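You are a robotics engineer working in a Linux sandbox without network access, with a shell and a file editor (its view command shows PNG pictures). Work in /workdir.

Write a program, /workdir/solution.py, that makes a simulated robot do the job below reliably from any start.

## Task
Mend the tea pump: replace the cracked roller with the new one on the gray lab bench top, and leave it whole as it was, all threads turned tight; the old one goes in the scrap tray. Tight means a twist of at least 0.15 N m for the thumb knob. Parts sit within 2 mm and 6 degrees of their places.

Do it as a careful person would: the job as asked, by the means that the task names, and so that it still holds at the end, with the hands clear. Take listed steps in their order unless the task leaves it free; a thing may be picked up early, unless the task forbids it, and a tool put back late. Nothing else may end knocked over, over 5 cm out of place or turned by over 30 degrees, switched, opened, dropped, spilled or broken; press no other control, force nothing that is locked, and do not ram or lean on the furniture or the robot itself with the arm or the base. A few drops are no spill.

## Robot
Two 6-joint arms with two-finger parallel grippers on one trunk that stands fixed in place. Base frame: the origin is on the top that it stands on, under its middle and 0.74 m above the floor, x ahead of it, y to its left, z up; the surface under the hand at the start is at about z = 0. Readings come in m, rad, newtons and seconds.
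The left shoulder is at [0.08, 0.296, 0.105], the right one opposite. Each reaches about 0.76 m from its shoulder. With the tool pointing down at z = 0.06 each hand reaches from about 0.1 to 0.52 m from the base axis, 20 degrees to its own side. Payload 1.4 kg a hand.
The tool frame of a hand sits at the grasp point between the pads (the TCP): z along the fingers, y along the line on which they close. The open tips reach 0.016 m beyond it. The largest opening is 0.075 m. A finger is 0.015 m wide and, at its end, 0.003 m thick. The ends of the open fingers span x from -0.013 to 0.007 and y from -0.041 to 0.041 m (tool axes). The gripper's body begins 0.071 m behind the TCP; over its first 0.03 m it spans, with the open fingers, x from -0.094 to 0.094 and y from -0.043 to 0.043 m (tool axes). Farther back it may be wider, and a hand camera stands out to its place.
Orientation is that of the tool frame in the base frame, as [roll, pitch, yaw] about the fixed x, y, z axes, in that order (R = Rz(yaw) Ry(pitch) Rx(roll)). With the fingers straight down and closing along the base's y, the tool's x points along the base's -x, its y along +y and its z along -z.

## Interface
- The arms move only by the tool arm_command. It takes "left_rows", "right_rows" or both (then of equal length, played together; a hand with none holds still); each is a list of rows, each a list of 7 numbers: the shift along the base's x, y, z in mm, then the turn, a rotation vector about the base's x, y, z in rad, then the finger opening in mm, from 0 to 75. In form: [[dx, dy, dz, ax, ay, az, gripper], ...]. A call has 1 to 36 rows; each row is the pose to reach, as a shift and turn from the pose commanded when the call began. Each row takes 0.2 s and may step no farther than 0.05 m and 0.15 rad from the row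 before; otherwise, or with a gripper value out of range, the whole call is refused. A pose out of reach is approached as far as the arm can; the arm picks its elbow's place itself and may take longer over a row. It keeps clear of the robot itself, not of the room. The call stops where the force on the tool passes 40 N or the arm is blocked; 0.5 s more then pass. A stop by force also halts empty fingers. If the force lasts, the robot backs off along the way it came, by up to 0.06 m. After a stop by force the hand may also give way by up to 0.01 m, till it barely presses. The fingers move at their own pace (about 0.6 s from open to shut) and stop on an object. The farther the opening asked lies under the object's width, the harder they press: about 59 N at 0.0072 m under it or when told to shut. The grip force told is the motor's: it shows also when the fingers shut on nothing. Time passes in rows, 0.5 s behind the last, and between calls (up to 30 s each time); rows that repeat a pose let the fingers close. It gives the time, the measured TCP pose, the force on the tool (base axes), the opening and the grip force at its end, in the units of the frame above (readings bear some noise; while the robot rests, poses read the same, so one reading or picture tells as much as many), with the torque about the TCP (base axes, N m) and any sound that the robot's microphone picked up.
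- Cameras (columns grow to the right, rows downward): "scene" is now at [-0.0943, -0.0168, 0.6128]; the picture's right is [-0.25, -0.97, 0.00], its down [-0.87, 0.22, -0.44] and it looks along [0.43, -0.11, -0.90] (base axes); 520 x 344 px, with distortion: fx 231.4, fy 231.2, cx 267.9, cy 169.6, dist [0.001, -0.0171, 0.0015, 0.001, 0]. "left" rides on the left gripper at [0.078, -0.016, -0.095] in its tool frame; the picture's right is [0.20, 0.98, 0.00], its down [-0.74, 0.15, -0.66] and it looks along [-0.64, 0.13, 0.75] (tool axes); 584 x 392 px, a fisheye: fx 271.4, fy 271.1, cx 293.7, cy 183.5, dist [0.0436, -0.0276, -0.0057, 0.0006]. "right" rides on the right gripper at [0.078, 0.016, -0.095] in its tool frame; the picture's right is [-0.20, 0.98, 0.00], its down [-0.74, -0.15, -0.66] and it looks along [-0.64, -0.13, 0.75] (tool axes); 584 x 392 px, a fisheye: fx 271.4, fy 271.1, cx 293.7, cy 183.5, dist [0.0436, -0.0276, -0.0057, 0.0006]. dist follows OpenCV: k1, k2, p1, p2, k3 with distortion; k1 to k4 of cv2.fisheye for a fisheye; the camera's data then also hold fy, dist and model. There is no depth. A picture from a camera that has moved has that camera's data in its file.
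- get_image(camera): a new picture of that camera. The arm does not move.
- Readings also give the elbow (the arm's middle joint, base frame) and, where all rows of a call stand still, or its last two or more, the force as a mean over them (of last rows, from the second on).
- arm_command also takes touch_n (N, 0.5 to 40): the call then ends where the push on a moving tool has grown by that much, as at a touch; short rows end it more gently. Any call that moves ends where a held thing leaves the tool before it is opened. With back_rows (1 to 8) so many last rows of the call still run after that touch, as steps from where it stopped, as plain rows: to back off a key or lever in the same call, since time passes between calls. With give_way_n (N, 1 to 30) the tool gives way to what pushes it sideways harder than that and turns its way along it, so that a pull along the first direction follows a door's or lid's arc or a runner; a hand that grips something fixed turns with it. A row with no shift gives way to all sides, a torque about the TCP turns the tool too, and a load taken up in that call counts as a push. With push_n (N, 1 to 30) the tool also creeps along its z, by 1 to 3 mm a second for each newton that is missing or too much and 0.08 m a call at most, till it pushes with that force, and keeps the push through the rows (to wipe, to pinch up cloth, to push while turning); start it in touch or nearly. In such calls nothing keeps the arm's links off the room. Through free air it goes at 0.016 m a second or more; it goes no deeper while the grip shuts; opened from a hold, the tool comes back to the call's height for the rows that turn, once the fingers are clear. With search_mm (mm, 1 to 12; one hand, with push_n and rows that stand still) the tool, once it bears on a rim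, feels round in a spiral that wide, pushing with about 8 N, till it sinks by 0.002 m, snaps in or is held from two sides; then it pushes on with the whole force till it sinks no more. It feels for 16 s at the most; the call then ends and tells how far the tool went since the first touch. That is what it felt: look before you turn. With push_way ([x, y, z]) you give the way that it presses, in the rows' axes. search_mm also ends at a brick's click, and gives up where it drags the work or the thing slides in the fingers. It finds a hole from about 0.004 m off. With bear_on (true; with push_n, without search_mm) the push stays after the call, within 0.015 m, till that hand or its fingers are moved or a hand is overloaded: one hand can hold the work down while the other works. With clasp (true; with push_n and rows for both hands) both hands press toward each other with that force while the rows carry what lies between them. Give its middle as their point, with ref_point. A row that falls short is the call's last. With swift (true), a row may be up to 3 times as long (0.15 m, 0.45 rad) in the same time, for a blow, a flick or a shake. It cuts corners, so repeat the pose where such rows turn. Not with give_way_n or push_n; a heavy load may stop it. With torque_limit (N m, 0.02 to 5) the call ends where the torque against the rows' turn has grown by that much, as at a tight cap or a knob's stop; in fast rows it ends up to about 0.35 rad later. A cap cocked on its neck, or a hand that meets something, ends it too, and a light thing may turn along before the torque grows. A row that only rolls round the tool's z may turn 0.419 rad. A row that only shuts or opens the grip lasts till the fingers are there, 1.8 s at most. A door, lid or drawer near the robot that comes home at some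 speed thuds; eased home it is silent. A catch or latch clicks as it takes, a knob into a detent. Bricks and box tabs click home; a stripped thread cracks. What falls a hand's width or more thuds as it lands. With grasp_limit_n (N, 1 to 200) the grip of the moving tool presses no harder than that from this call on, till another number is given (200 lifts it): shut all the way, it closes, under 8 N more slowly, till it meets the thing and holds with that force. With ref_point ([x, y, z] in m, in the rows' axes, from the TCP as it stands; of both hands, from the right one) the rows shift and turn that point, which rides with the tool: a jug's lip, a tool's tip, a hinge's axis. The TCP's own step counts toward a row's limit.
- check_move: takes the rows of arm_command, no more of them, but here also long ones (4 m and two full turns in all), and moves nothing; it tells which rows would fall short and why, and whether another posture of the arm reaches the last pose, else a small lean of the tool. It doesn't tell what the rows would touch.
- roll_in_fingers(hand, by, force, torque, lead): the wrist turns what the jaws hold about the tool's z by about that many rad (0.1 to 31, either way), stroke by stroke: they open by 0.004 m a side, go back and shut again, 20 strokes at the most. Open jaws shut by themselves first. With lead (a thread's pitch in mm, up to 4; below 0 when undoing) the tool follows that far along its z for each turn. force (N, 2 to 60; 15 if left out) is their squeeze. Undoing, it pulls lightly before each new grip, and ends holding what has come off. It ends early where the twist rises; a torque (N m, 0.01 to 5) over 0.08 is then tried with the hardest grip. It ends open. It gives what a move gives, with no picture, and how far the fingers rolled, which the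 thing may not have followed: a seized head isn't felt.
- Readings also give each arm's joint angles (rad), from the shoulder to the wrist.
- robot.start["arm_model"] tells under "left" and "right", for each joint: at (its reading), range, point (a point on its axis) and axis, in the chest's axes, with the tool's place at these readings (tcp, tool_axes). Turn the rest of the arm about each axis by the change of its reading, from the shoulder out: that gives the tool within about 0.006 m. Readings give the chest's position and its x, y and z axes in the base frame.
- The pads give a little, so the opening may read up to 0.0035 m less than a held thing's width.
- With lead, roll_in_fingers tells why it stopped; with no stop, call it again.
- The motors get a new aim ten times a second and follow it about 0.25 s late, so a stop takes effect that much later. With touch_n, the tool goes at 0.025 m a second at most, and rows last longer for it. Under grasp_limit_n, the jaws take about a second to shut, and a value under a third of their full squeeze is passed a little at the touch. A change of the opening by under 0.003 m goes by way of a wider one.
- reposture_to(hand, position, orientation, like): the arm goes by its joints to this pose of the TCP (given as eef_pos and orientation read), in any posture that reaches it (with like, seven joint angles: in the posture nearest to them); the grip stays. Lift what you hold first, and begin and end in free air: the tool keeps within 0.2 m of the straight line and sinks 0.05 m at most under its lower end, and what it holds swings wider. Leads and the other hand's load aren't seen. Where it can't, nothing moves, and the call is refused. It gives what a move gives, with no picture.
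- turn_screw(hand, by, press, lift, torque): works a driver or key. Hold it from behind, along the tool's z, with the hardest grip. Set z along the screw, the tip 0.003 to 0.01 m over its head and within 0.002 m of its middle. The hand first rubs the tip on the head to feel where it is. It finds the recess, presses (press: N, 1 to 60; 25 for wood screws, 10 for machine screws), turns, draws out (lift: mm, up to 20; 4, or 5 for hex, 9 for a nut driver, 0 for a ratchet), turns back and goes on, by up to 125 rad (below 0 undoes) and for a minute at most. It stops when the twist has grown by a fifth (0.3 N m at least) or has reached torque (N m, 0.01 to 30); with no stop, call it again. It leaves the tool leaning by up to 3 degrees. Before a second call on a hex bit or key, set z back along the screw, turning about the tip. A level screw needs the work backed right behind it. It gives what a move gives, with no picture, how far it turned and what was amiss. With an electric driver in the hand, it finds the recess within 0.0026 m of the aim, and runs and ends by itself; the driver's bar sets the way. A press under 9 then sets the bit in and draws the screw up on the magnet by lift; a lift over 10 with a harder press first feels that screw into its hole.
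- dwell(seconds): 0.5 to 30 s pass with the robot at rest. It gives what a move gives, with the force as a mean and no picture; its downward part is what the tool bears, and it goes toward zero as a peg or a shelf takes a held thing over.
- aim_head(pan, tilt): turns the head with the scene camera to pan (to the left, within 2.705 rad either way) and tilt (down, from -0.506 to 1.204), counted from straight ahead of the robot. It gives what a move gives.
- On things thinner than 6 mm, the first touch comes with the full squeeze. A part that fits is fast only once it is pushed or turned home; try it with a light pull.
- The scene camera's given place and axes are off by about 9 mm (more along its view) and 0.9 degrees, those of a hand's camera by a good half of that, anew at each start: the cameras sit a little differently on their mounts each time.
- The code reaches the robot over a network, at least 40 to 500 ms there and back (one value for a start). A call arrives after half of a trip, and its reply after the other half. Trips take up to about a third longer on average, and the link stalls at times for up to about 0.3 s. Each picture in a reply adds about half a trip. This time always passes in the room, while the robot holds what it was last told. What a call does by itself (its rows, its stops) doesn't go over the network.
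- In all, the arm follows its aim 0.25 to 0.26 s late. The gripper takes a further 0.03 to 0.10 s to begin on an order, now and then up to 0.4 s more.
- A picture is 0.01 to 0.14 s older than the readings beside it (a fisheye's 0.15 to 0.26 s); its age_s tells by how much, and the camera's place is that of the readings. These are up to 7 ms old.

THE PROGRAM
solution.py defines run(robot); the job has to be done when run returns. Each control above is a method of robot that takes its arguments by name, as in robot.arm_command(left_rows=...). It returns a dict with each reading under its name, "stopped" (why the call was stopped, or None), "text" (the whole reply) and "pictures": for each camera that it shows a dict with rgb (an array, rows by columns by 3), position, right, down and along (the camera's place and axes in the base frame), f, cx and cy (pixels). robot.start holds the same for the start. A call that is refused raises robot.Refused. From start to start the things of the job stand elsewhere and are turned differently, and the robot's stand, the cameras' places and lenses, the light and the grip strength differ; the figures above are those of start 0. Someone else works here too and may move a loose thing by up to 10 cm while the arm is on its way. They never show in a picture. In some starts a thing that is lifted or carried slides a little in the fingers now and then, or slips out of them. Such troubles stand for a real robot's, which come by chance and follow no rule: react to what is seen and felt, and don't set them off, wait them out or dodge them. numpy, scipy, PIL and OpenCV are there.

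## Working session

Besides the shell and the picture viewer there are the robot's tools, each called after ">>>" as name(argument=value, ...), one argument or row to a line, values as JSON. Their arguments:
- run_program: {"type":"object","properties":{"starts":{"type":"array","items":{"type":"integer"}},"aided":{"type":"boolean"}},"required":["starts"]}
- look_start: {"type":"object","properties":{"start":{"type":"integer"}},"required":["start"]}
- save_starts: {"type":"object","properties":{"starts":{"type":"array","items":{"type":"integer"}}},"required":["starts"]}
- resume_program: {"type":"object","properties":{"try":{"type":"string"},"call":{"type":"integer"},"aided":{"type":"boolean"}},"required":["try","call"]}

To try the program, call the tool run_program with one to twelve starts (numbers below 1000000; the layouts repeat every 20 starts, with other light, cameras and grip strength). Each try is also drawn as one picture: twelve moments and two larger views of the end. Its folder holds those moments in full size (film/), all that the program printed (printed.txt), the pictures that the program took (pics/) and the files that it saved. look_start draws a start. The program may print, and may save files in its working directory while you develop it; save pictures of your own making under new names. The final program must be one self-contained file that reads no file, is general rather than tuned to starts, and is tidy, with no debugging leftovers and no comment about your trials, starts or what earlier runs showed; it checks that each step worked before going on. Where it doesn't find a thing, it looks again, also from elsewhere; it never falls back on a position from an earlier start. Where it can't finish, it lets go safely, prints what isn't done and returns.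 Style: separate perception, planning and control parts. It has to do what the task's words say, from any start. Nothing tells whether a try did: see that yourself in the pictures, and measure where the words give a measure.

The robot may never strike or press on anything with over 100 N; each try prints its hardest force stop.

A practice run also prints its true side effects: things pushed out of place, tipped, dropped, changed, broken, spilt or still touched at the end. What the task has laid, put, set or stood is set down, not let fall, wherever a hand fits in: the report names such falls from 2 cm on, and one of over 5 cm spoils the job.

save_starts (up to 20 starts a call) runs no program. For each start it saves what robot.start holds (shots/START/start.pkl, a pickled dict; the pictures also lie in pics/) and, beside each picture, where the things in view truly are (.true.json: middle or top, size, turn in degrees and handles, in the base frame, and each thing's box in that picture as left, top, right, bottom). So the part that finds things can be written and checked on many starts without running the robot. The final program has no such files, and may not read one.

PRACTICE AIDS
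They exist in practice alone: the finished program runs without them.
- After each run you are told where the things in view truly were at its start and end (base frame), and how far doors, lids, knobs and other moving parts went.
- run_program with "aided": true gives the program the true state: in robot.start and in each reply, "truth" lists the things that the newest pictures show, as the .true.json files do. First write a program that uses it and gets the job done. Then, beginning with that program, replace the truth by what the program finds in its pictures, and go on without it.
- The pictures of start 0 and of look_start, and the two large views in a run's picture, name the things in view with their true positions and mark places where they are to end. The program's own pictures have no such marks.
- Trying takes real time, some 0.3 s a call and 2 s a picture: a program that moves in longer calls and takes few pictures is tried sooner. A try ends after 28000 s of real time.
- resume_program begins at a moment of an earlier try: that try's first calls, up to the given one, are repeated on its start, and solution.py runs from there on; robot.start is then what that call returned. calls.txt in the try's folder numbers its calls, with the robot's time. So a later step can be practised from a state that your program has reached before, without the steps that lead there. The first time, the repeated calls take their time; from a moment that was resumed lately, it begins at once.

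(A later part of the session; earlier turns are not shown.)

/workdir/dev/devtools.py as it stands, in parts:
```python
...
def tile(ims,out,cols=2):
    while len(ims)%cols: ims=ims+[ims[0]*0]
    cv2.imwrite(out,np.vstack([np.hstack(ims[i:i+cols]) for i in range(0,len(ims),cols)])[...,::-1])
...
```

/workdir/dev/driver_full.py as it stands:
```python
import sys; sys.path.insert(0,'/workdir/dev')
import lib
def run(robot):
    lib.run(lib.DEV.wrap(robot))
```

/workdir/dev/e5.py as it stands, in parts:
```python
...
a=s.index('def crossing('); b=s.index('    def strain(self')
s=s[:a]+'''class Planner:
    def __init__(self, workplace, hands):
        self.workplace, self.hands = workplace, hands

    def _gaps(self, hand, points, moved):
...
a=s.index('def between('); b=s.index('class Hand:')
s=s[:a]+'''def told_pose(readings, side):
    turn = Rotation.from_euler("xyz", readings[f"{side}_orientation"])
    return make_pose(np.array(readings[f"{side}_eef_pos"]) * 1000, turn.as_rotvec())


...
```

>>> run_program(
  starts=[200,201,202,203,204,205,206,207,208,209,210,211],
)

```text
start 200: the program ran to its end; ended at 925 s after 359 calls; force stops 0; side effects: none; picture: runs/031_start200/film.png
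truly, at the start (base frame, m): roller middle [0.278, 0.053, 0.012], turned 44.0 degrees; rotor disc middle [0.285, -0.075, 0.093], turned -90.0 degrees; bearing bridge middle [0.285, -0.075, 0.112], turned -90.0 degrees; thumb knob middle [0.285, -0.019, 0.123], turned -90.0 degrees; thumb knob middle [0.285, -0.131, 0.123], turned -90.0 degrees; cracked roller middle [0.266, -0.075, 0.077], turned -90.0 degrees; scrap tray top [0.22, -0.221, 0.004], turned -118.0 degrees; sample cup middle [0.435, -0.383, 0.049], turned -90.0 degrees; cup lid middle [0.33, -0.377, 0.007], turned -90.0 degrees; sample cup middle [0.435, -0.458, 0.049], turned -90.0 degrees; cup lid middle [0.243, -0.377, 0.007], turned -90.0 degrees; scrap tray middle [0.22, -0.221, 0.013], turned -118.0 degrees; sample cup middle [0.435, -0.533, 0.049], turned -90.0 degrees; leaflet middle [0.478, 0.043, 0.133], turned -91.0 degrees; sample cup middle [0.435, -0.608, 0.049], turned -90.0 degrees; tasting board middle [0.285, -0.595, 0.016], turned -90.0 degrees
truly, at the end (base frame, m): roller middle [0.266, -0.075, 0.077], turned -91.0 degrees; roller middle [0.295, -0.091, 0.077], turned -90.0 degrees; rotor disc middle [0.285, -0.075, 0.093], turned -90.0 degrees; bearing bridge middle [0.285, -0.075, 0.112], turned -90.0 degrees; shaft collar middle [0.285, -0.075, 0.102], turned -90.0 degrees; thumb knob middle [0.285, -0.019, 0.123], turned -61.0 degrees; thumb knob middle [0.285, -0.131, 0.123], turned -77.0 degrees; cracked roller middle [0.22, -0.221, 0.016], turned -75.0 degrees; scrap tray top [0.22, -0.221, 0.004], turned -118.0 degrees; cup lid middle [0.243, -0.377, 0.007], turned -90.0 degrees; scrap tray middle [0.22, -0.221, 0.013], turned -118.0 degrees; cup lid middle [0.33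, -0.377, 0.007], turned -90.0 degrees; sample cup middle [0.435, -0.383, 0.049], turned -90.0 degrees; sample cup middle [0.435, -0.458, 0.049], turned -90.0 degrees; sample cup middle [0.435, -0.533, 0.049], turned -90.0 degrees; tasting board middle [0.285, -0.595, 0.016], turned -90.0 degrees
The pump is mended.

start 201: the program ran to its end; ended at 919 s after 360 calls; force stops 0; side effects: none; picture: runs/031_start201/film.png
truly, at the start (base frame, m): roller middle [0.107, 0.081, 0.012], turned -138.0 degrees; roller middle [0.294, -0.141, 0.077], turned -90.0 degrees; rotor disc middle [0.285, -0.125, 0.093], turned -90.0 degrees; bearing bridge middle [0.285, -0.125, 0.112], turned -90.0 degrees; thumb knob middle [0.285, -0.069, 0.123], turned -90.0 degrees; thumb knob middle [0.285, -0.181, 0.123], turned -90.0 degrees; cracked roller middle [0.266, -0.125, 0.077], turned -90.0 degrees; scrap tray top [0.319, 0.044, 0.004], turned -108.0 degrees; sample cup middle [0.435, -0.433, 0.049], turned -90.0 degrees; cup lid middle [0.33, -0.427, 0.007], turned -90.0 degrees; sample cup middle [0.435, -0.508, 0.049], turned -90.0 degrees; cup lid middle [0.243, -0.427, 0.007], turned -90.0 degrees; scrap tray middle [0.319, 0.044, 0.013], turned -108.0 degrees; sample cup middle [0.435, -0.583, 0.049], turned -90.0 degrees; leaflet middle [0.567, -0.038, 0.133], turned -95.0 degrees; sample cup middle [0.435, -0.658, 0.049], turned -90.0 degrees
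truly, at the end (base frame, m): roller middle [0.266, -0.125, 0.077], turned 27.0 degrees; roller middle [0.295, -0.141, 0.077], turned -90.0 degrees; roller middle [0.295, -0.108, 0.077], turned -91.0 degrees; rotor disc middle [0.285, -0.125, 0.093], turned -90.0 degrees; bearing bridge middle [0.286, -0.124, 0.112], turned -90.0 degrees; shaft collar middle [0.285, -0.125, 0.102], turned -75.0 degrees; thumb knob middle [0.285, -0.069, 0.123], turned -42.0 degrees; thumb knob middle [0.285, -0.181, 0.123], turned 44.0 degrees; cracked roller middle [0.319, 0.044, 0.016], turned 75.0 degrees; scrap tray top [0.319, 0.044, 0.004], turned -108.0 degrees; cup lid middle [0.243, -0.427, 0.007], turned -90.0 degrees; cup lid middle [0.33, -0.427, 0.007], turned -90.0 degrees; sample cup middle [0.435, -0.433, 0.049], turned -90.0 degrees; sample cup middle [0.435, -0.508, 0.049], turned -90.0 degrees; scrap tray middle [0.319, 0.044, 0.013], turned -108.0 degrees; sample cup middle [0.435, -0.583, 0.049], turned -90.0 degrees
The pump is mended.

start 202: the program ran to its end; ended at 1055 s after 370 calls; force stops 0; side effects: none; picture: runs/031_start202/film.png
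truly, at the start (base frame, m): roller middle [0.297, -0.102, 0.012], turned 107.0 degrees; rotor disc middle [0.185, -0.125, 0.093], turned -90.0 degrees; bearing bridge middle [0.185, -0.125, 0.112], turned -90.0 degrees; thumb knob middle [0.185, -0.069, 0.123], turned -90.0 degrees; thumb knob middle [0.185, -0.181, 0.123], turned -90.0 degrees; cracked roller middle [0.166, -0.125, 0.077], turned -90.0 degrees; scrap tray top [0.231, -0.276, 0.004], turned -81.0 degrees; sample cup middle [0.335, -0.433, 0.049], turned -90.0 degrees; scrap tray middle [0.231, -0.276, 0.013], turned -81.0 degrees; sample cup middle [0.335, -0.508, 0.049], turned -90.0 degrees; cup lid middle [0.23, -0.427, 0.007], turned -90.0 degrees; leaflet middle [0.465, -0.007, 0.133], turned -79.0 degrees; sample cup middle [0.335, -0.583, 0.049], turned -90.0 degrees; cup lid middle [0.143, -0.427, 0.007], turned -90.0 degrees; leaflet middle [0.529, -0.645, 0.133], turned -90.0 degrees; sample cup middle [0.335, -0.658, 0.049], turned -90.0 degrees
truly, at the end (base frame, m): roller middle [0.166, -0.125, 0.077], turned -43.0 degrees; roller middle [0.194, -0.108, 0.077], turned -90.0 degrees; rotor disc middle [0.185, -0.125, 0.093], turned -90.0 degrees; bearing bridge middle [0.185, -0.124, 0.112], turned -90.0 degrees; thumb knob middle [0.185, -0.069, 0.123], turned -33.0 degrees; thumb knob middle [0.185, -0.181, 0.123], turned -46.0 degrees; cracked roller middle [0.232, -0.275, 0.016], turned -164.0 degrees; scrap tray top [0.231, -0.276, 0.004], turned -81.0 degrees; scrap tray middle [0.231, -0.276, 0.013], turned -81.0 degrees; sample cup middle [0.335, -0.433, 0.049], turned -90.0 degrees; cup lid middle [0.23, -0.427, 0.007], turned -90.0 degrees; cup lid middle [0.143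, -0.427, 0.007], turned -90.0 degrees; sample cup middle [0.335, -0.508, 0.049], turned -90.0 degrees; sample cup middle [0.335, -0.583, 0.049], turned -90.0 degrees; leaflet middle [0.465, -0.007, 0.133], turned -79.0 degrees; sample cup middle [0.335, -0.658, 0.049], turned -90.0 degrees
The pump is mended.

start 203: the program ran to its end; ended at 1009 s after 371 calls; force stops 0; side effects: none; picture: runs/031_start203/film.png
truly, at the start (base frame, m): roller middle [0.143, 0.015, 0.012], turned 63.0 degrees; rotor disc middle [0.285, -0.025, 0.093], turned -90.0 degrees; bearing bridge middle [0.285, -0.025, 0.112], turned -90.0 degrees; thumb knob middle [0.285, 0.031, 0.123], turned -90.0 degrees; thumb knob middle [0.285, -0.081, 0.123], turned -90.0 degrees; scrap tray top [0.4, -0.177, 0.004], turned -92.0 degrees; sample cup middle [0.435, -0.333, 0.049], turned -90.0 degrees; cup lid middle [0.33, -0.327, 0.007], turned -90.0 degrees; sample cup middle [0.435, -0.408, 0.049], turned -90.0 degrees; scrap tray middle [0.4, -0.177, 0.013], turned -92.0 degrees; cup lid middle [0.243, -0.327, 0.007], turned -90.0 degrees; sample cup middle [0.435, -0.483, 0.049], turned -90.0 degrees; sample cup middle [0.435, -0.558, 0.049], turned -90.0 degrees; leaflet middle [0.598, -0.095, 0.133], turned -86.0 degrees; tasting board middle [0.285, -0.545, 0.016], turned -90.0 degrees; leaflet middle [0.629, -0.545, 0.133], turned -90.0 degrees
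truly, at the end (base frame, m): roller middle [0.266, -0.025, 0.077], turned 138.0 degrees; roller middle [0.294, -0.041, 0.077], turned -90.0 degrees; rotor disc middle [0.285, -0.025, 0.093], turned -90.0 degrees; bearing bridge middle [0.285, -0.025, 0.112], turned -90.0 degrees; shaft collar middle [0.285, -0.025, 0.102], turned -104.0 degrees; thumb knob middle [0.285, 0.031, 0.123], turned -9.0 degrees; thumb knob middle [0.285, -0.081, 0.123], turned -62.0 degrees; cracked roller middle [0.402, -0.176, 0.016], turned -75.0 degrees; scrap tray top [0.4, -0.177, 0.004], turned -92.0 degrees; cup lid middle [0.243, -0.327, 0.007], turned -90.0 degrees; cup lid middle [0.33, -0.327, 0.007], turned -90.0 degrees; sample cup middle [0.435, -0.333, 0.049], turned -90.0 degrees; sample cup middle [0.435, -0.408, 0.049], turned -90.0 degrees; scrap tray middle [0.4, -0.177, 0.013], turned -92.0 degrees; sample cup middle [0.435, -0.483, 0.049], turned -90.0 degrees; tasting board middle [0.285, -0.545, 0.016], turned -90.0 degrees
The pump is mended.

start 204: the program ran to its end; ended at 966 s after 399 calls; force stops 0; side effects: none; picture: runs/031_start204/film.png
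truly, at the start (base frame, m): roller middle [0.225, 0.212, 0.012], turned -163.0 degrees; rotor disc middle [0.235, 0.075, 0.093], turned -90.0 degrees; bearing bridge middle [0.235, 0.075, 0.112], turned -90.0 degrees; thumb knob middle [0.235, 0.131, 0.123], turned -90.0 degrees; thumb knob middle [0.235, 0.019, 0.123], turned -90.0 degrees; cracked roller middle [0.216, 0.075, 0.077], turned -90.0 degrees; scrap tray top [0.266, -0.075, 0.004], turned -89.0 degrees; sample cup middle [0.385, -0.308, 0.049], turned -90.0 degrees; sample cup middle [0.385, -0.233, 0.049], turned -90.0 degrees; sample cup middle [0.385, -0.383, 0.049], turned -90.0 degrees; cup lid middle [0.28, -0.227, 0.007], turned -90.0 degrees; sample cup middle [0.385, -0.458, 0.049], turned -90.0 degrees; leaflet middle [0.579, -0.445, 0.133], turned -90.0 degrees; cup lid middle [0.193, -0.227, 0.007], turned -90.0 degrees; tasting board middle [0.235, -0.445, 0.016], turned -90.0 degrees; reusable straw middle [0.395, -0.558, 0.055], turned -90.0 degrees
truly, at the end (base frame, m): roller middle [0.216, 0.075, 0.077], turned 62.0 degrees; rotor disc middle [0.235, 0.075, 0.093], turned -90.0 degrees; bearing bridge middle [0.235, 0.075, 0.112], turned -90.0 degrees; thumb knob middle [0.235, 0.131, 0.123], turned -57.0 degrees; thumb knob middle [0.235, 0.019, 0.123], turned -26.0 degrees; cracked roller middle [0.265, -0.075, 0.016], turned 105.0 degrees; scrap tray top [0.266, -0.075, 0.004], turned -89.0 degrees; sample cup middle [0.385, -0.308, 0.049], turned -90.0 degrees; sample cup middle [0.385, -0.383, 0.049], turned -90.0 degrees; cup lid middle [0.28, -0.227, 0.007], turned -90.0 degrees; sample cup middle [0.385, -0.233, 0.049], turned -90.0 degrees; cup lid middle [0.193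, -0.227, 0.007], turned -90.0 degrees; tasting board middle [0.235, -0.445, 0.016], turned -90.0 degrees; sample cup middle [0.385, -0.458, 0.049], turned -90.0 degrees; scrap tray middle [0.266, -0.075, 0.013], turned -89.0 degrees; reusable straw middle [0.395, -0.558, 0.055], turned -90.0 degrees
The pump is mended.

start 205: the program ran to its end; ended at 1082 s after 393 calls; force stops 0; side effects: none; picture: runs/031_start205/film.png
truly, at the start (base frame, m): roller middle [0.295, 0.165, 0.012], turned 16.0 degrees; rotor disc middle [0.285, 0.025, 0.093], turned -90.0 degrees; bearing bridge middle [0.285, 0.025, 0.112], turned -90.0 degrees; thumb knob middle [0.285, 0.081, 0.123], turned -90.0 degrees; thumb knob middle [0.285, -0.031, 0.123], turned -90.0 degrees; cracked roller middle [0.266, 0.025, 0.077], turned -90.0 degrees; scrap tray top [0.303, -0.175, 0.004], turned -109.0 degrees; sample cup middle [0.435, -0.283, 0.049], turned -90.0 degrees; sample cup middle [0.435, -0.358, 0.049], turned -90.0 degrees; cup lid middle [0.33, -0.277, 0.007], turned -90.0 degrees; sample cup middle [0.435, -0.433, 0.049], turned -90.0 degrees; scrap tray middle [0.303, -0.175, 0.013], turned -109.0 degrees; cup lid middle [0.243, -0.277, 0.007], turned -90.0 degrees; sample cup middle [0.435, -0.508, 0.049], turned -90.0 degrees; tasting board middle [0.285, -0.495, 0.016], turned -90.0 degrees; leaflet middle [0.629, -0.495, 0.133], turned -90.0 degrees
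truly, at the end (base frame, m): roller middle [0.266, 0.025, 0.077], turned 46.0 degrees; roller middle [0.294, 0.008, 0.077], turned -90.0 degrees; rotor disc middle [0.285, 0.025, 0.093], turned -91.0 degrees; bearing bridge middle [0.285, 0.026, 0.112], turned -90.0 degrees; thumb knob middle [0.285, 0.081, 0.123], turned -34.0 degrees; thumb knob middle [0.285, -0.031, 0.123], turned -47.0 degrees; cracked roller middle [0.304, -0.174, 0.016], turned 149.0 degrees; scrap tray top [0.303, -0.175, 0.004], turned -109.0 degrees; cup lid middle [0.243, -0.277, 0.007], turned -90.0 degrees; cup lid middle [0.33, -0.277, 0.007], turned -90.0 degrees; scrap tray middle [0.303, -0.175, 0.013], turned -109.0 degrees; sample cup middle [0.435, -0.283, 0.049], turned -90.0 degrees; sample cup middle [0.435, -0.358, 0.049], turned -90.0 degrees; tasting board middle [0.285, -0.495, 0.016], turned -90.0 degrees; sample cup middle [0.435, -0.433, 0.049], turned -90.0 degrees; sample cup middle [0.435, -0.508, 0.049], turned -90.0 degrees
The pump is mended.

start 206: the program ran to its end; ended at 1106 s after 394 calls; force stops 0; side effects: none; picture: runs/031_start206/film.png
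truly, at the start (base frame, m): roller middle [0.29, 0.186, 0.012], turned -116.0 degrees; rotor disc middle [0.285, 0.025, 0.093], turned -90.0 degrees; bearing bridge middle [0.285, 0.025, 0.112], turned -90.0 degrees; thumb knob middle [0.285, 0.081, 0.123], turned -90.0 degrees; thumb knob middle [0.285, -0.031, 0.123], turned -90.0 degrees; cracked roller middle [0.266, 0.025, 0.077], turned -90.0 degrees; scrap tray top [0.306, -0.166, 0.004], turned -114.0 degrees; sample cup middle [0.435, -0.283, 0.049], turned -90.0 degrees; sample cup middle [0.435, -0.358, 0.049], turned -90.0 degrees; cup lid middle [0.33, -0.277, 0.007], turned -90.0 degrees; sample cup middle [0.435, -0.433, 0.049], turned -90.0 degrees; cup lid middle [0.243, -0.277, 0.007], turned -90.0 degrees; scrap tray middle [0.306, -0.166, 0.013], turned -114.0 degrees; sample cup middle [0.435, -0.508, 0.049], turned -90.0 degrees; tasting board middle [0.285, -0.495, 0.016], turned -90.0 degrees; leaflet middle [0.532, 0.066, 0.133], turned -88.0 degrees
truly, at the end (base frame, m): roller middle [0.266, 0.025, 0.077], turned -116.0 degrees; roller middle [0.295, 0.009, 0.077], turned -90.0 degrees; roller middle [0.294, 0.041, 0.077], turned -90.0 degrees; rotor disc middle [0.285, 0.025, 0.093], turned -89.0 degrees; bearing bridge middle [0.285, 0.024, 0.112], turned -90.0 degrees; thumb knob middle [0.285, 0.081, 0.123], turned 61.0 degrees; thumb knob middle [0.285, -0.031, 0.123], turned 134.0 degrees; cracked roller middle [0.306, -0.168, 0.016], turned -76.0 degrees; scrap tray top [0.306, -0.166, 0.004], turned -114.0 degrees; cup lid middle [0.243, -0.277, 0.007], turned -90.0 degrees; cup lid middle [0.33, -0.277, 0.007], turned -90.0 degrees; scrap tray middle [0.306, -0.166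, 0.013], turned -114.0 degrees; sample cup middle [0.435, -0.283, 0.049], turned -90.0 degrees; sample cup middle [0.435, -0.358, 0.049], turned -90.0 degrees; tasting board middle [0.285, -0.495, 0.016], turned -90.0 degrees; sample cup middle [0.435, -0.433, 0.049], turned -90.0 degrees
The pump is mended.

start 207: the program ran to its end; ended at 953 s after 371 calls; force stops 0; side effects: none; picture: runs/031_start207/film.png
truly, at the start (base frame, m): roller middle [0.184, 0.128, 0.012], turned -130.0 degrees; rotor disc middle [0.235, -0.125, 0.093], turned -90.0 degrees; bearing bridge middle [0.235, -0.125, 0.112], turned -90.0 degrees; thumb knob middle [0.235, -0.069, 0.123], turned -90.0 degrees; thumb knob middle [0.235, -0.181, 0.123], turned -90.0 degrees; cracked roller middle [0.216, -0.125, 0.077], turned -90.0 degrees; scrap tray top [0.233, -0.32, 0.004], turned -74.0 degrees; scrap tray middle [0.233, -0.32, 0.013], turned -74.0 degrees; sample cup middle [0.385, -0.433, 0.049], turned -90.0 degrees; cup lid middle [0.28, -0.427, 0.007], turned -90.0 degrees; cup lid middle [0.193, -0.427, 0.007], turned -90.0 degrees; sample cup middle [0.385, -0.508, 0.049], turned -90.0 degrees; leaflet middle [0.484, -0.132, 0.133], turned -98.0 degrees; sample cup middle [0.385, -0.583, 0.049], turned -90.0 degrees; tasting board middle [0.235, -0.645, 0.016], turned -90.0 degrees; sample cup middle [0.385, -0.658, 0.049], turned -90.0 degrees
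truly, at the end (base frame, m): roller middle [0.216, -0.125, 0.077], turned -100.0 degrees; roller middle [0.245, -0.142, 0.077], turned -89.0 degrees; rotor disc middle [0.235, -0.125, 0.093], turned -90.0 degrees; bearing bridge middle [0.235, -0.125, 0.112], turned -90.0 degrees; thumb knob middle [0.235, -0.069, 0.123], turned -9.0 degrees; thumb knob middle [0.235, -0.181, 0.123], turned -76.0 degrees; cracked roller middle [0.232, -0.319, 0.016], turned -60.0 degrees; scrap tray top [0.233, -0.32, 0.004], turned -74.0 degrees; scrap tray middle [0.233, -0.32, 0.013], turned -74.0 degrees; cup lid middle [0.28, -0.427, 0.007], turned -90.0 degrees; cup lid middle [0.193, -0.427, 0.007], turned -90.0 degrees; sample cup middle [0.385, -0.433, 0.049], turned -90.0 degrees; sample cup middle [0.385, -0.508, 0.049], turned -90.0 degrees; leaflet middle [0.484, -0.132, 0.133], turned -98.0 degrees; sample cup middle [0.385, -0.583, 0.049], turned -90.0 degrees; tasting board middle [0.235, -0.645, 0.016], turned -90.0 degrees
The pump is mended.

start 208: the program ran to its end; ended at 987 s after 375 calls; force stops 0; side effects: none; picture: runs/031_start208/film.png
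truly, at the start (base frame, m): roller middle [0.402, 0.085, 0.012], turned 115.0 degrees; rotor disc middle [0.285, -0.025, 0.093], turned -90.0 degrees; bearing bridge middle [0.285, -0.025, 0.112], turned -90.0 degrees; thumb knob middle [0.285, 0.031, 0.123], turned -90.0 degrees; thumb knob middle [0.285, -0.081, 0.123], turned -90.0 degrees; cracked roller middle [0.266, -0.025, 0.077], turned -90.0 degrees; scrap tray top [0.253, -0.182, 0.004], turned -76.0 degrees; sample cup middle [0.435, -0.333, 0.049], turned -90.0 degrees; cup lid middle [0.33, -0.327, 0.007], turned -90.0 degrees; sample cup middle [0.435, -0.408, 0.049], turned -90.0 degrees; cup lid middle [0.243, -0.327, 0.007], turned -90.0 degrees; sample cup middle [0.435, -0.483, 0.049], turned -90.0 degrees; scrap tray middle [0.253, -0.182, 0.013], turned -76.0 degrees; sample cup middle [0.435, -0.558, 0.049], turned -90.0 degrees; tasting board middle [0.285, -0.545, 0.016], turned -90.0 degrees; leaflet middle [0.581, -0.056, 0.133], turned -85.0 degrees
truly, at the end (base frame, m): roller middle [0.266, -0.025, 0.077], turned 144.0 degrees; roller middle [0.294, -0.041, 0.077], turned -90.0 degrees; roller middle [0.295, -0.008, 0.077], turned -90.0 degrees; rotor disc middle [0.285, -0.025, 0.093], turned -90.0 degrees; bearing bridge middle [0.285, -0.026, 0.112], turned -90.0 degrees; shaft collar middle [0.285, -0.025, 0.102], turned -95.0 degrees; thumb knob middle [0.285, 0.031, 0.123], turned -22.0 degrees; thumb knob middle [0.285, -0.081, 0.123], turned -51.0 degrees; cracked roller middle [0.254, -0.182, 0.016], turned 166.0 degrees; scrap tray top [0.253, -0.182, 0.004], turned -76.0 degrees; cup lid middle [0.243, -0.327, 0.007], turned -90.0 degrees; cup lid middle [0.33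, -0.327, 0.007], turned -90.0 degrees; scrap tray middle [0.253, -0.182, 0.013], turned -76.0 degrees; sample cup middle [0.435, -0.333, 0.049], turned -90.0 degrees; sample cup middle [0.435, -0.408, 0.049], turned -90.0 degrees; tasting board middle [0.285, -0.545, 0.016], turned -90.0 degrees
The pump is mended.

start 209: the program ran to its end; ended at 401 s after 127 calls; force stops 0; side effects: none; picture: runs/031_start209/film.png
truly, at the start (base frame, m): roller middle [0.296, 0.1, 0.012], turned -9.0 degrees; rotor disc middle [0.285, -0.025, 0.093], turned -90.0 degrees; bearing bridge middle [0.285, -0.025, 0.112], turned -90.0 degrees; thumb knob middle [0.285, 0.031, 0.123], turned -90.0 degrees; thumb knob middle [0.285, -0.081, 0.123], turned -90.0 degrees; cracked roller middle [0.266, -0.025, 0.077], turned -90.0 degrees; scrap tray top [0.263, -0.17, 0.004], turned -101.0 degrees; sample cup middle [0.435, -0.333, 0.049], turned -90.0 degrees; cup lid middle [0.33, -0.327, 0.007], turned -90.0 degrees; sample cup middle [0.435, -0.408, 0.049], turned -90.0 degrees; cup lid middle [0.243, -0.327, 0.007], turned -90.0 degrees; sample cup middle [0.435, -0.483, 0.049], turned -90.0 degrees; scrap tray middle [0.263, -0.17, 0.013], turned -101.0 degrees; leaflet middle [0.51, 0.026, 0.133], turned -82.0 degrees; sample cup middle [0.435, -0.558, 0.049], turned -90.0 degrees; tasting board middle [0.285, -0.545, 0.016], turned -90.0 degrees
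truly, at the end (base frame, m): roller middle [0.296, 0.1, 0.012], turned -9.0 degrees; roller middle [0.294, -0.041, 0.077], turned -90.0 degrees; roller middle [0.294, -0.009, 0.077], turned -90.0 degrees; rotor disc middle [0.285, -0.025, 0.093], turned -90.0 degrees; bearing bridge middle [0.184, 0.013, 0.004], turned -72.0 degrees; shaft collar middle [0.285, -0.025, 0.102], turned -90.0 degrees; thumb knob middle [0.221, 0.118, 0.007], turned -21.0 degrees; thumb knob middle [0.173, -0.073, 0.007], turned 9.0 degrees; cracked roller middle [0.266, -0.025, 0.077], turned -90.0 degrees; scrap tray top [0.263, -0.17, 0.004], turned -101.0 degrees; cup lid middle [0.243, -0.327, 0.007], turned -90.0 degrees; cup lid middle [0.33, -0.327, 0.007], turned -90.0 degrees; sample cup middle [0.435, -0.333, 0.049], turned -90.0 degrees; scrap tray middle [0.263, -0.17, 0.013], turned -101.0 degrees; sample cup middle [0.435, -0.408, 0.049], turned -90.0 degrees; sample cup middle [0.435, -0.483, 0.049], turned -90.0 degrees
Setback: the bridge left the fingers.
Setback: the way is out of the left hand's reach.
Setback: the way is out of the right hand's reach.
Setback: the way is out of the right hand's reach.
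Setback: the way is out of the right hand's reach.
Not done: taking off the bridge; taking off the shaft collar; taking off the rotor disc; finding the cracked roller; scrapping the cracked roller; fitting the new roller; fitting the rotor disc; fitting the shaft collar; fitting the bridge; fitting the thumb knob; fitting the thumb knob.

start 210: the program ran to its end; ended at 1010 s after 390 calls; force stops 0; side effects: none; picture: runs/031_start210/film.png
truly, at the start (base frame, m): roller middle [0.179, -0.016, 0.012], turned 156.0 degrees; rotor disc middle [0.285, 0.075, 0.093], turned -90.0 degrees; bearing bridge middle [0.285, 0.075, 0.112], turned -90.0 degrees; thumb knob middle [0.285, 0.131, 0.123], turned -90.0 degrees; thumb knob middle [0.285, 0.019, 0.123], turned -90.0 degrees; cracked roller middle [0.266, 0.075, 0.077], turned -90.0 degrees; scrap tray top [0.255, -0.103, 0.004], turned -92.0 degrees; sample cup middle [0.435, -0.308, 0.049], turned -90.0 degrees; sample cup middle [0.435, -0.233, 0.049], turned -90.0 degrees; sample cup middle [0.435, -0.383, 0.049], turned -90.0 degrees; cup lid middle [0.33, -0.227, 0.007], turned -90.0 degrees; sample cup middle [0.435, -0.458, 0.049], turned -90.0 degrees; leaflet middle [0.558, 0.185, 0.133], turned -82.0 degrees; cup lid middle [0.243, -0.227, 0.007], turned -90.0 degrees; tasting board middle [0.285, -0.445, 0.016], turned -90.0 degrees; scrap tray middle [0.255, -0.103, 0.013], turned -92.0 degrees
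truly, at the end (base frame, m): roller middle [0.266, 0.075, 0.077], turned -100.0 degrees; roller middle [0.295, 0.059, 0.077], turned -90.0 degrees; roller middle [0.295, 0.092, 0.077], turned -92.0 degrees; rotor disc middle [0.285, 0.075, 0.093], turned -90.0 degrees; bearing bridge middle [0.286, 0.075, 0.112], turned -90.0 degrees; thumb knob middle [0.285, 0.131, 0.123], turned -44.0 degrees; thumb knob middle [0.285, 0.019, 0.123], turned -40.0 degrees; cracked roller middle [0.256, -0.103, 0.016], turned -45.0 degrees; scrap tray top [0.255, -0.103, 0.004], turned -92.0 degrees; cup lid middle [0.243, -0.227, 0.007], turned -90.0 degrees; cup lid middle [0.33, -0.227, 0.007], turned -90.0 degrees; tasting board middle [0.285, -0.445, 0.016], turned -90.0 degrees; sample cup middle [0.435, -0.308, 0.049], turned -90.0 degrees; sample cup middle [0.435, -0.233, 0.049], turned -90.0 degrees; sample cup middle [0.435, -0.383, 0.049], turned -90.0 degrees; scrap tray middle [0.255, -0.103, 0.013], turned -92.0 degrees
Setback: the rotor disc is not where it was.
The pump is mended.

start 211: the program ran to its end; ended at 967 s after 379 calls; force stops 0; side effects: none; picture: runs/031_start211/film.png
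truly, at the start (base frame, m): roller middle [0.306, 0.084, 0.012], turned -102.0 degrees; rotor disc middle [0.235, -0.075, 0.093], turned -90.0 degrees; bearing bridge middle [0.235, -0.075, 0.112], turned -90.0 degrees; thumb knob middle [0.235, -0.019, 0.123], turned -90.0 degrees; thumb knob middle [0.235, -0.131, 0.123], turned -90.0 degrees; cracked roller middle [0.216, -0.075, 0.077], turned -90.0 degrees; scrap tray top [0.269, -0.242, 0.004], turned -73.0 degrees; sample cup middle [0.385, -0.383, 0.049], turned -90.0 degrees; sample cup middle [0.385, -0.458, 0.049], turned -90.0 degrees; scrap tray middle [0.269, -0.242, 0.013], turned -73.0 degrees; cup lid middle [0.28, -0.377, 0.007], turned -90.0 degrees; sample cup middle [0.385, -0.533, 0.049], turned -90.0 degrees; cup lid middle [0.193, -0.377, 0.007], turned -90.0 degrees; leaflet middle [0.455, -0.015, 0.133], turned -88.0 degrees; sample cup middle [0.385, -0.608, 0.049], turned -90.0 degrees; leaflet middle [0.579, -0.595, 0.133], turned -90.0 degrees
truly, at the end (base frame, m): roller middle [0.216, -0.075, 0.077], turned -89.0 degrees; roller middle [0.244, -0.058, 0.077], turned -90.0 degrees; rotor disc middle [0.235, -0.075, 0.093], turned -91.0 degrees; bearing bridge middle [0.234, -0.075, 0.112], turned -91.0 degrees; shaft collar middle [0.235, -0.075, 0.102], turned -88.0 degrees; thumb knob middle [0.235, -0.019, 0.123], turned 70.0 degrees; thumb knob middle [0.235, -0.131, 0.123], turned -30.0 degrees; cracked roller middle [0.268, -0.242, 0.016], turned 30.0 degrees; scrap tray top [0.269, -0.242, 0.004], turned -73.0 degrees; scrap tray middle [0.269, -0.242, 0.013], turned -73.0 degrees; cup lid middle [0.28, -0.377, 0.007], turned -90.0 degrees; sample cup middle [0.385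, -0.383, 0.049], turned -90.0 degrees; cup lid middle [0.193, -0.377, 0.007], turned -90.0 degrees; sample cup middle [0.385, -0.458, 0.049], turned -90.0 degrees; sample cup middle [0.385, -0.533, 0.049], turned -90.0 degrees; tasting board middle [0.235, -0.595, 0.016], turned -90.0 degrees
The pump is mended.
```

View /workdir/runs/031_start209/film.png

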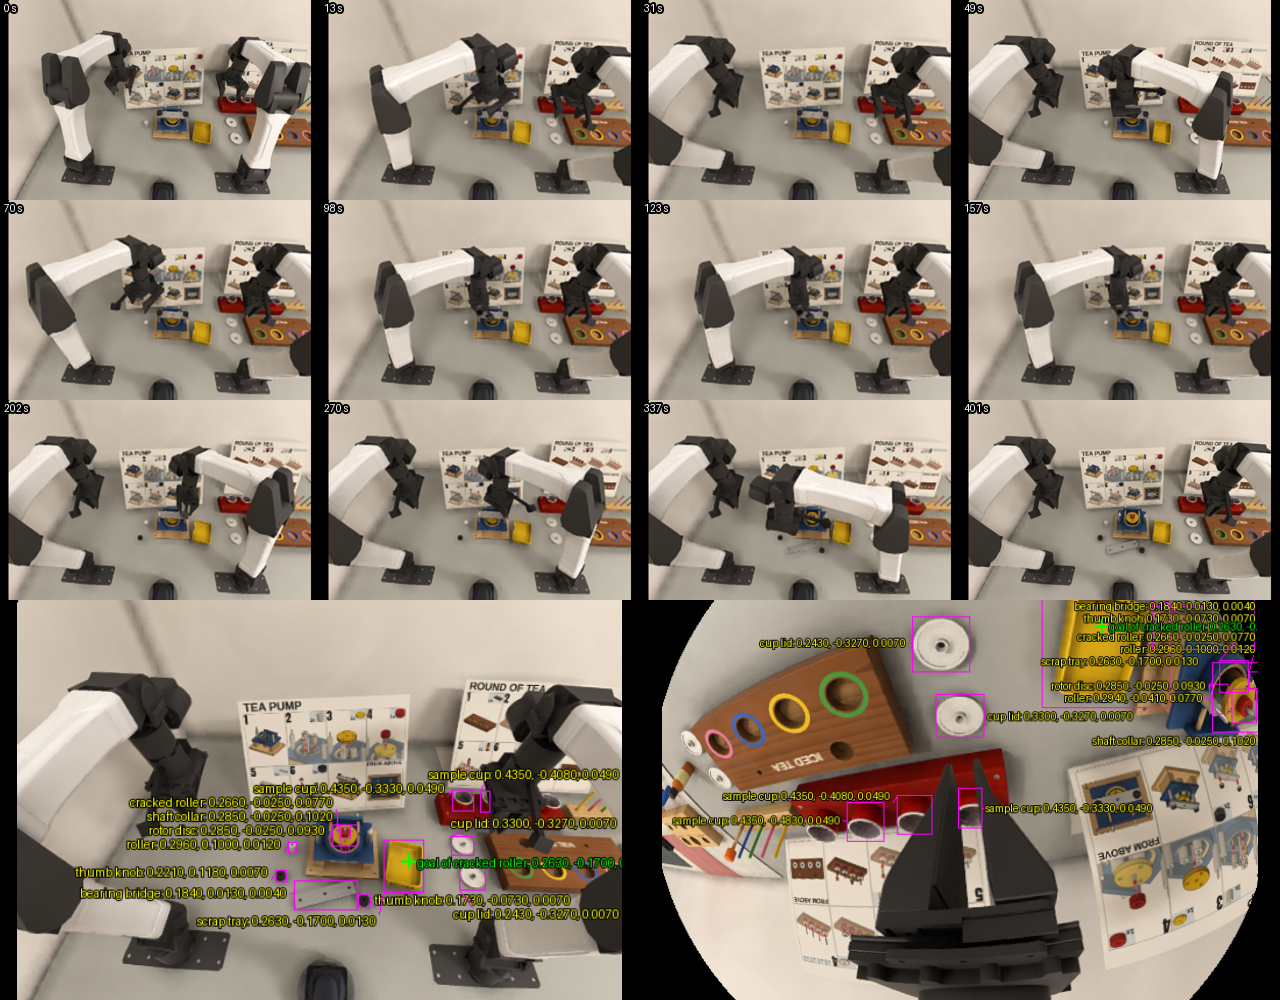

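```bash
cd /workdir; cp solution.py banked_031.py; ls runs/031_start209 ; ls runs/031_start209/pics | tail -30 | tr '\n' ' '; tail -42 runs/031_start209/calls.txt | cut -c1-220
```

```text
calls.txt
film
film.png
pics
printed.txt
solution.py
077_left.json 077_left.png 082_left.json 082_left.png 086_right.json 086_right.png 088_right.json 088_right.png 112_right.json 112_right.png 115_right.json 115_right.png 117_right.json 117_right.png 124_right.json 124_right.png 126_right.json 126_right.png 128_right.json 128_right.png 137_right.json 137_right.png 145_left.json 145_left.png 151_right.json 151_right.png 156_right.json 156_right.png 160_right.json 160_right.png 86 298.3 s get_image
87 301.1 s arm_command
88 302.7 s arm_command
89 304.3 s arm_command
90 305.7 s arm_command
91 308.1 s arm_command
92 308.3 s get_image
93 313.3 s arm_command
94 313.6 s get_image
95 315.3 s arm_command
96 315.6 s get_image
97 317.8 s arm_command
98 319.4 s arm_command
99 321.0 s arm_command
100 322.6 s arm_command
101 324.2 s arm_command
102 325.9 s arm_command
103 328.7 s arm_command
104 329.0 s get_image
105 329.7 s check_move
106 332.8 s arm_command
107 334.1 s arm_command
108 336.5 s arm_command
109 342.5 s arm_command
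110 347.8 s arm_command
111 348.0 s get_image
112 355.2 s arm_command
113 357.0 s arm_command
114 363.3 s arm_command
115 366.8 s arm_command
116 367.0 s get_image
117 374.1 s arm_command
118 375.9 s arm_command
119 378.3 s arm_command
120 378.6 s get_image
121 384.6 s arm_command
122 386.4 s arm_command
123 388.9 s arm_command
124 389.1 s get_image
125 394.4 s arm_command
126 396.2 s arm_command
127 400.6 s arm_command
```

```bash
cd /workdir; cp dev/driver_full.py solution.py; cat dev/lg.py dev/rs.py dev/p2.py dev/driver_res.py; cat dev/fake2.py | head -80
```

```text
"""Compact log excerpt: lg.py run from to"""
import sys,re
a,b=int(sys.argv[2]),int(sys.argv[3]); out=[]; best=None
for l in open(f'/workdir/runs/{sys.argv[1]}/log.txt'):
    c=int(l[1:l.index(']')]); l=re.sub(r' +',' ',re.sub(r'(-?\d\d+)\.\d*',r'\1',l.strip()))
    if not a<=c<=b or ' lag ' in l: continue
    if '] refine' in l:
        k=re.search(r' (\d+) (\d+) ',l); s=int(k[1])-1.5*(int(k[2])-int(k[1]))
        if best is None or s>best[0]: best=(s,l)
        continue
    if best: print(best[1][:150]); best=None
    print(re.sub(r'innov \[.*?\] ','',l)[:150])
"""Replays searches: rs.py run state part calls..."""
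from lib import *
import pickle,sys,time,glob,os,copy
run,st,name=sys.argv[1:4]; DEV.quiet=True
m0,P=pickle.load(open(f'../runs/{run}/st/{int(st):04d}_mishap.pkl','rb')); DEV.P=P
for c in range(int(sys.argv[4]),int(sys.argv[5])+1):
    f=f'../runs/{run}/raw/{c:04d}.pkl'
    if not os.path.exists(f): continue
    r=pickle.load(open(f,'rb')); side=list(r['pictures'])[0]
    if side=='scene': continue
    m=m0; w=m.workplace; p=eval('w.'+name); p.adrift=True
    class R:
        Refused=KeyError
        def get_image(s,camera): return r
    m.link.robot=R(); h=m.hands[side=='right']; DEV.truth=r['truth']; v=h.look(); t=time.time()
    q=w.search(v,p,h.pose()[:3,3],180); s='None'
    if q is not None: F=fit_resting(v,p.at(q),w.bodies(p)); s=f'{p.at(q).middle().round()} tilt {tilt_of(q)/DEG:.0f} {F.matched}/{F.traced}'
    print(c,h.pose()[:3,3].round(),s,DEV.true(p),f'{time.time()-t:.0f}s',flush=True)
    if q is not None and len(sys.argv)>6:
        Hand.may_go=lambda s,g:True; m.planner.failures=[]; p.seen_at(q); DEV.quiet=False; m.planner.grasp(p); m.link.robot=None; pickle.dump((m,P),open('/tmp/x.pkl','wb'))
from lib import *
import lib,sys,pickle
m,P=pickle.load(open(sys.argv[1],'rb')); w=m.workplace; p=getattr(w,sys.argv[2])
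for h in m.hands:
    print(h.side,h.model.trunk()[:3,3],h.model.foot(), P)
    R=[]
    for lean in (-38,-30,-24,-12,0,16,24,32,42):
      for y in (YAWS[6::12] if p.name=="bridge" else YAWS):
        tool=Grasp(h,y,lean*DEG,(float(sys.argv[4]) if len(sys.argv)>4 else 0,0)).tool(p); model=h.model
        skin=model.skin(tool,p.gape); pts=apply(tool,skin); bt=(TIP_REACH-skin[:,2]).clip(0,90)
        obs=[*w.bodies(p),MAST.at(model.trunk()),PEDESTAL.at(upright(*model.foot()[:2],0))]+[RESTING_ARM.at(o.rest_pose()) for o in m.hands if o is not h]
        g=np.array([b.clearance(pts)-0.1*bt for b in obs]); i,j=np.unravel_index(g.argmin(),g.shape)
        R.append((min(g.min(),1000*(model.leeway(tool)+0.005)),lean,round(y/DEG),round(g.min(),1),obs[i].name or obs[i].solids[0].colour,skin[j].round(),round(pts[bt>30,2].min(),1),round(model.leeway(tool),2)))
    for r in sorted(R,key=lambda r:-r[0])[:int(sys.argv[3])]: print('  ',*r[1:])
import sys; sys.path.insert(0,'/workdir/dev')
import lib, devtools, glob, pickle, os, numpy as np
from lib import DEV
RUNS='/workdir/runs/025*'; COUNT=1
def run(robot):
    def miss(f):
        r=pickle.load(open(f,'rb'))[0].link.readings
        return sum(np.abs(np.subtract(r[k],robot.start[k])).sum() for k in ('left_eef_pos','right_eef_pos'))+1e-3*abs(r['time_s']-robot.start['time_s'])
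    f=min(glob.glob(RUNS+'/st/*mishap.pkl'),key=miss); print(f[14:],round(miss(f),4))
    first=sum('mishap' not in g and g<f for g in glob.glob(os.path.dirname(f)+'/*'))
    r=DEV.wrap(robot); m=devtools.load_state(f,r); m.planner.failures=[]
    M=lib.Mechanic; lib.Mechanic=lambda robot:(setattr(lib,'Mechanic',M),m)[1]
    def steps(m,s): m.persist(m.recover,*s[first][2:]); return s[first:first+COUNT]
    DEV.steps=steps
    lib.run(r)
"""Offline dry run of the planner on saved survey states."""
from lib import *
from truth import *
import time,sys,glob
for n in map(int,sys.argv[1:]):
    m,P=pickle.load(open(sorted(glob.glob(f'../runs/*_start{n}/st/*survey.pkl'))[-1],'rb')); w=m.workplace; DEV.quiet=True; w.guess_heights()
    t=time.time(); out=[]
    L=[t for t in json.load(open(f'/workdir/shots/{n}/pics/000_scene.true.json'))['things'] if t['name']=='leaflet']; worst=[]
    def leaf(h,tool,p):
        pts=apply(tool,np.vstack([hand_skin(p.gape), apply(upright(*ROLL_AXIS, h.model.roll(tool)), WRIST_SKIN)]))+P
        d=[]
        for t in L:
            q=apply(inverse(upright(*(np.array(t['centre'][:2])*1000),0,t['yaw']*DEG)),pts); s=np.array(t['size'])*1000
            if s[0]<s[1]: q=q[:,[1,0,2]]
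            d.append(np.max([np.abs(q[:,0])-210,(np.abs(q[:,1])-96.5*(1-q[:,2]/265))*0.94,q[:,2]-265],axis=0).min())
        worst.append(min(d+[999]))
    def go(p,goal):
        g=m.planner.grasp(p,goal)
        if g is None: out.append(p.name+' NONE'); return
        h=g.hand
        for o in m.hands: o.resting=o is not h
        h.load=p; h.hold=inverse(g.tool(p))@p.pose
        q=m.planner.parking(h) if goal is None else m.planner.release(h,[(0,x) for x in fitting_poses(p,goal)])
        out.append(f"{p.name.split()[-1][:3]}:{h.side[0]}{round(wrap(g.yaw+yaw_of(p.pose))/DEG)}"+(f"/{round(g.lean/DEG)}" if g.lean else '')+(' NOREL' if q is None else f"({q[0,3]:.0f},{q[1,3]:.0f})" if goal is None else ''))
        leaf(h,g.tool(p),p)
        if q is not None: p.pose=q; leaf(h,q@inverse(h.hold),p)
        h.load=None
    for p in [*w.knobs,w.bridge,w.collar,w.disc]: go(p,None)
    go(w.rollers[0],upright(*w.tray.pose[:2,3],4)); w.new_roller.seat=w.rollers[0].seat
    for p in [w.new_roller,w.disc,w.collar,w.bridge,*w.knobs]: go(p,p.seat)
    print(n,P[:2],round(time.time()-t),' '.join(out),np.sort(worst)[:3].round(),flush=True)
```

>>> run_program(
  starts=[209,210],
  aided=true,
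)

```text
start 209: the program ran to its end; ended at 1039 s after 375 calls; force stops 0; side effects: none; picture: runs/032_start209/film.png
truly, at the start (base frame, m): roller middle [0.296, 0.1, 0.012], turned -9.0 degrees; rotor disc middle [0.285, -0.025, 0.093], turned -90.0 degrees; bearing bridge middle [0.285, -0.025, 0.112], turned -90.0 degrees; thumb knob middle [0.285, 0.031, 0.123], turned -90.0 degrees; thumb knob middle [0.285, -0.081, 0.123], turned -90.0 degrees; cracked roller middle [0.266, -0.025, 0.077], turned -90.0 degrees; scrap tray top [0.263, -0.17, 0.004], turned -101.0 degrees; sample cup middle [0.435, -0.333, 0.049], turned -90.0 degrees; cup lid middle [0.33, -0.327, 0.007], turned -90.0 degrees; sample cup middle [0.435, -0.408, 0.049], turned -90.0 degrees; cup lid middle [0.243, -0.327, 0.007], turned -90.0 degrees; sample cup middle [0.435, -0.483, 0.049], turned -90.0 degrees; scrap tray middle [0.263, -0.17, 0.013], turned -101.0 degrees; leaflet middle [0.51, 0.026, 0.133], turned -82.0 degrees; sample cup middle [0.435, -0.558, 0.049], turned -90.0 degrees; tasting board middle [0.285, -0.545, 0.016], turned -90.0 degrees
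truly, at the end (base frame, m): roller middle [0.266, -0.025, 0.077], turned -145.0 degrees; roller middle [0.294, -0.042, 0.077], turned -90.0 degrees; roller middle [0.294, -0.009, 0.077], turned -89.0 degrees; rotor disc middle [0.285, -0.025, 0.093], turned -89.0 degrees; bearing bridge middle [0.285, -0.025, 0.112], turned -90.0 degrees; shaft collar middle [0.285, -0.025, 0.102], turned -93.0 degrees; thumb knob middle [0.285, 0.031, 0.123], turned -48.0 degrees; thumb knob middle [0.285, -0.081, 0.123], turned -80.0 degrees; cracked roller middle [0.263, -0.168, 0.016], turned 165.0 degrees; scrap tray top [0.263, -0.17, 0.004], turned -101.0 degrees; cup lid middle [0.243, -0.327, 0.007], turned -90.0 degrees; cup lid middle [0.33, -0.327, 0.007], turned -90.0 degrees; sample cup middle [0.435, -0.333, 0.049], turned -90.0 degrees; scrap tray middle [0.263, -0.17, 0.013], turned -101.0 degrees; sample cup middle [0.435, -0.408, 0.049], turned -90.0 degrees; sample cup middle [0.435, -0.483, 0.049], turned -90.0 degrees
The pump is mended.

start 210: the program ran to its end; ended at 1021 s after 373 calls; force stops 0; side effects: none; picture: runs/032_start210/film.png
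truly, at the start (base frame, m): roller middle [0.179, -0.016, 0.012], turned 156.0 degrees; rotor disc middle [0.285, 0.075, 0.093], turned -90.0 degrees; bearing bridge middle [0.285, 0.075, 0.112], turned -90.0 degrees; thumb knob middle [0.285, 0.131, 0.123], turned -90.0 degrees; thumb knob middle [0.285, 0.019, 0.123], turned -90.0 degrees; cracked roller middle [0.266, 0.075, 0.077], turned -90.0 degrees; scrap tray top [0.255, -0.103, 0.004], turned -92.0 degrees; sample cup middle [0.435, -0.308, 0.049], turned -90.0 degrees; sample cup middle [0.435, -0.233, 0.049], turned -90.0 degrees; sample cup middle [0.435, -0.383, 0.049], turned -90.0 degrees; cup lid middle [0.33, -0.227, 0.007], turned -90.0 degrees; sample cup middle [0.435, -0.458, 0.049], turned -90.0 degrees; leaflet middle [0.558, 0.185, 0.133], turned -82.0 degrees; cup lid middle [0.243, -0.227, 0.007], turned -90.0 degrees; tasting board middle [0.285, -0.445, 0.016], turned -90.0 degrees; scrap tray middle [0.255, -0.103, 0.013], turned -92.0 degrees
truly, at the end (base frame, m): roller middle [0.266, 0.075, 0.077], turned -99.0 degrees; roller middle [0.294, 0.059, 0.077], turned -90.0 degrees; roller middle [0.294, 0.091, 0.077], turned -90.0 degrees; rotor disc middle [0.285, 0.075, 0.093], turned -91.0 degrees; bearing bridge middle [0.286, 0.074, 0.112], turned -90.0 degrees; shaft collar middle [0.285, 0.075, 0.102], turned -105.0 degrees; thumb knob middle [0.285, 0.131, 0.123], turned -42.0 degrees; thumb knob middle [0.285, 0.019, 0.123], turned -36.0 degrees; cracked roller middle [0.256, -0.103, 0.016], turned -45.0 degrees; scrap tray top [0.255, -0.103, 0.004], turned -92.0 degrees; cup lid middle [0.243, -0.227, 0.007], turned -90.0 degrees; cup lid middle [0.33, -0.227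, 0.007], turned -90.0 degrees; tasting board middle [0.285, -0.445, 0.016], turned -90.0 degrees; sample cup middle [0.435, -0.308, 0.049], turned -90.0 degrees; sample cup middle [0.435, -0.233, 0.049], turned -90.0 degrees; sample cup middle [0.435, -0.383, 0.049], turned -90.0 degrees
Setback: the rotor disc is not where it was.
The pump is mended.
```

```bash
cd /workdir; ls runs/032_start209/st; cat runs/031_start209/pics/137_right.json; cd dev; python - <<'E'
from devtools import *
ims=[cv2.imread(f'../runs/031_start209/pics/{n}.png')[...,::-1] for n in ('128_right','137_right','145_left','151_right','156_right','160_right')]
tile(ims,'/tmp/a.png',2)
E
```

```text
0028_survey.pkl
0058_remove.pkl
0089_remove.pkl
0107_remove.pkl
0126_remove.pkl
0145_remove.pkl
0147_inspect_rollers.pkl
0166_scrap.pkl
0192_fit.pkl
0224_fit.pkl
0251_fit.pkl
0281_fit.pkl
0329_fit.pkl
0374_fit.pkl
{"position": [0.2622, -0.1129, 0.2332], "right": [-0.9704, 0.2393, 0.032], "down": [0.1781, 0.6196, 0.7644], "along": [0.1631, 0.7475, -0.6439], "f": 271.4, "cx": 293.7, "cy": 183.5, "fy": 271.1, "dist": [0.0436, -0.0276, -0.0057, 0.0006], "model": "fisheye", "age_s": 0.202}
```

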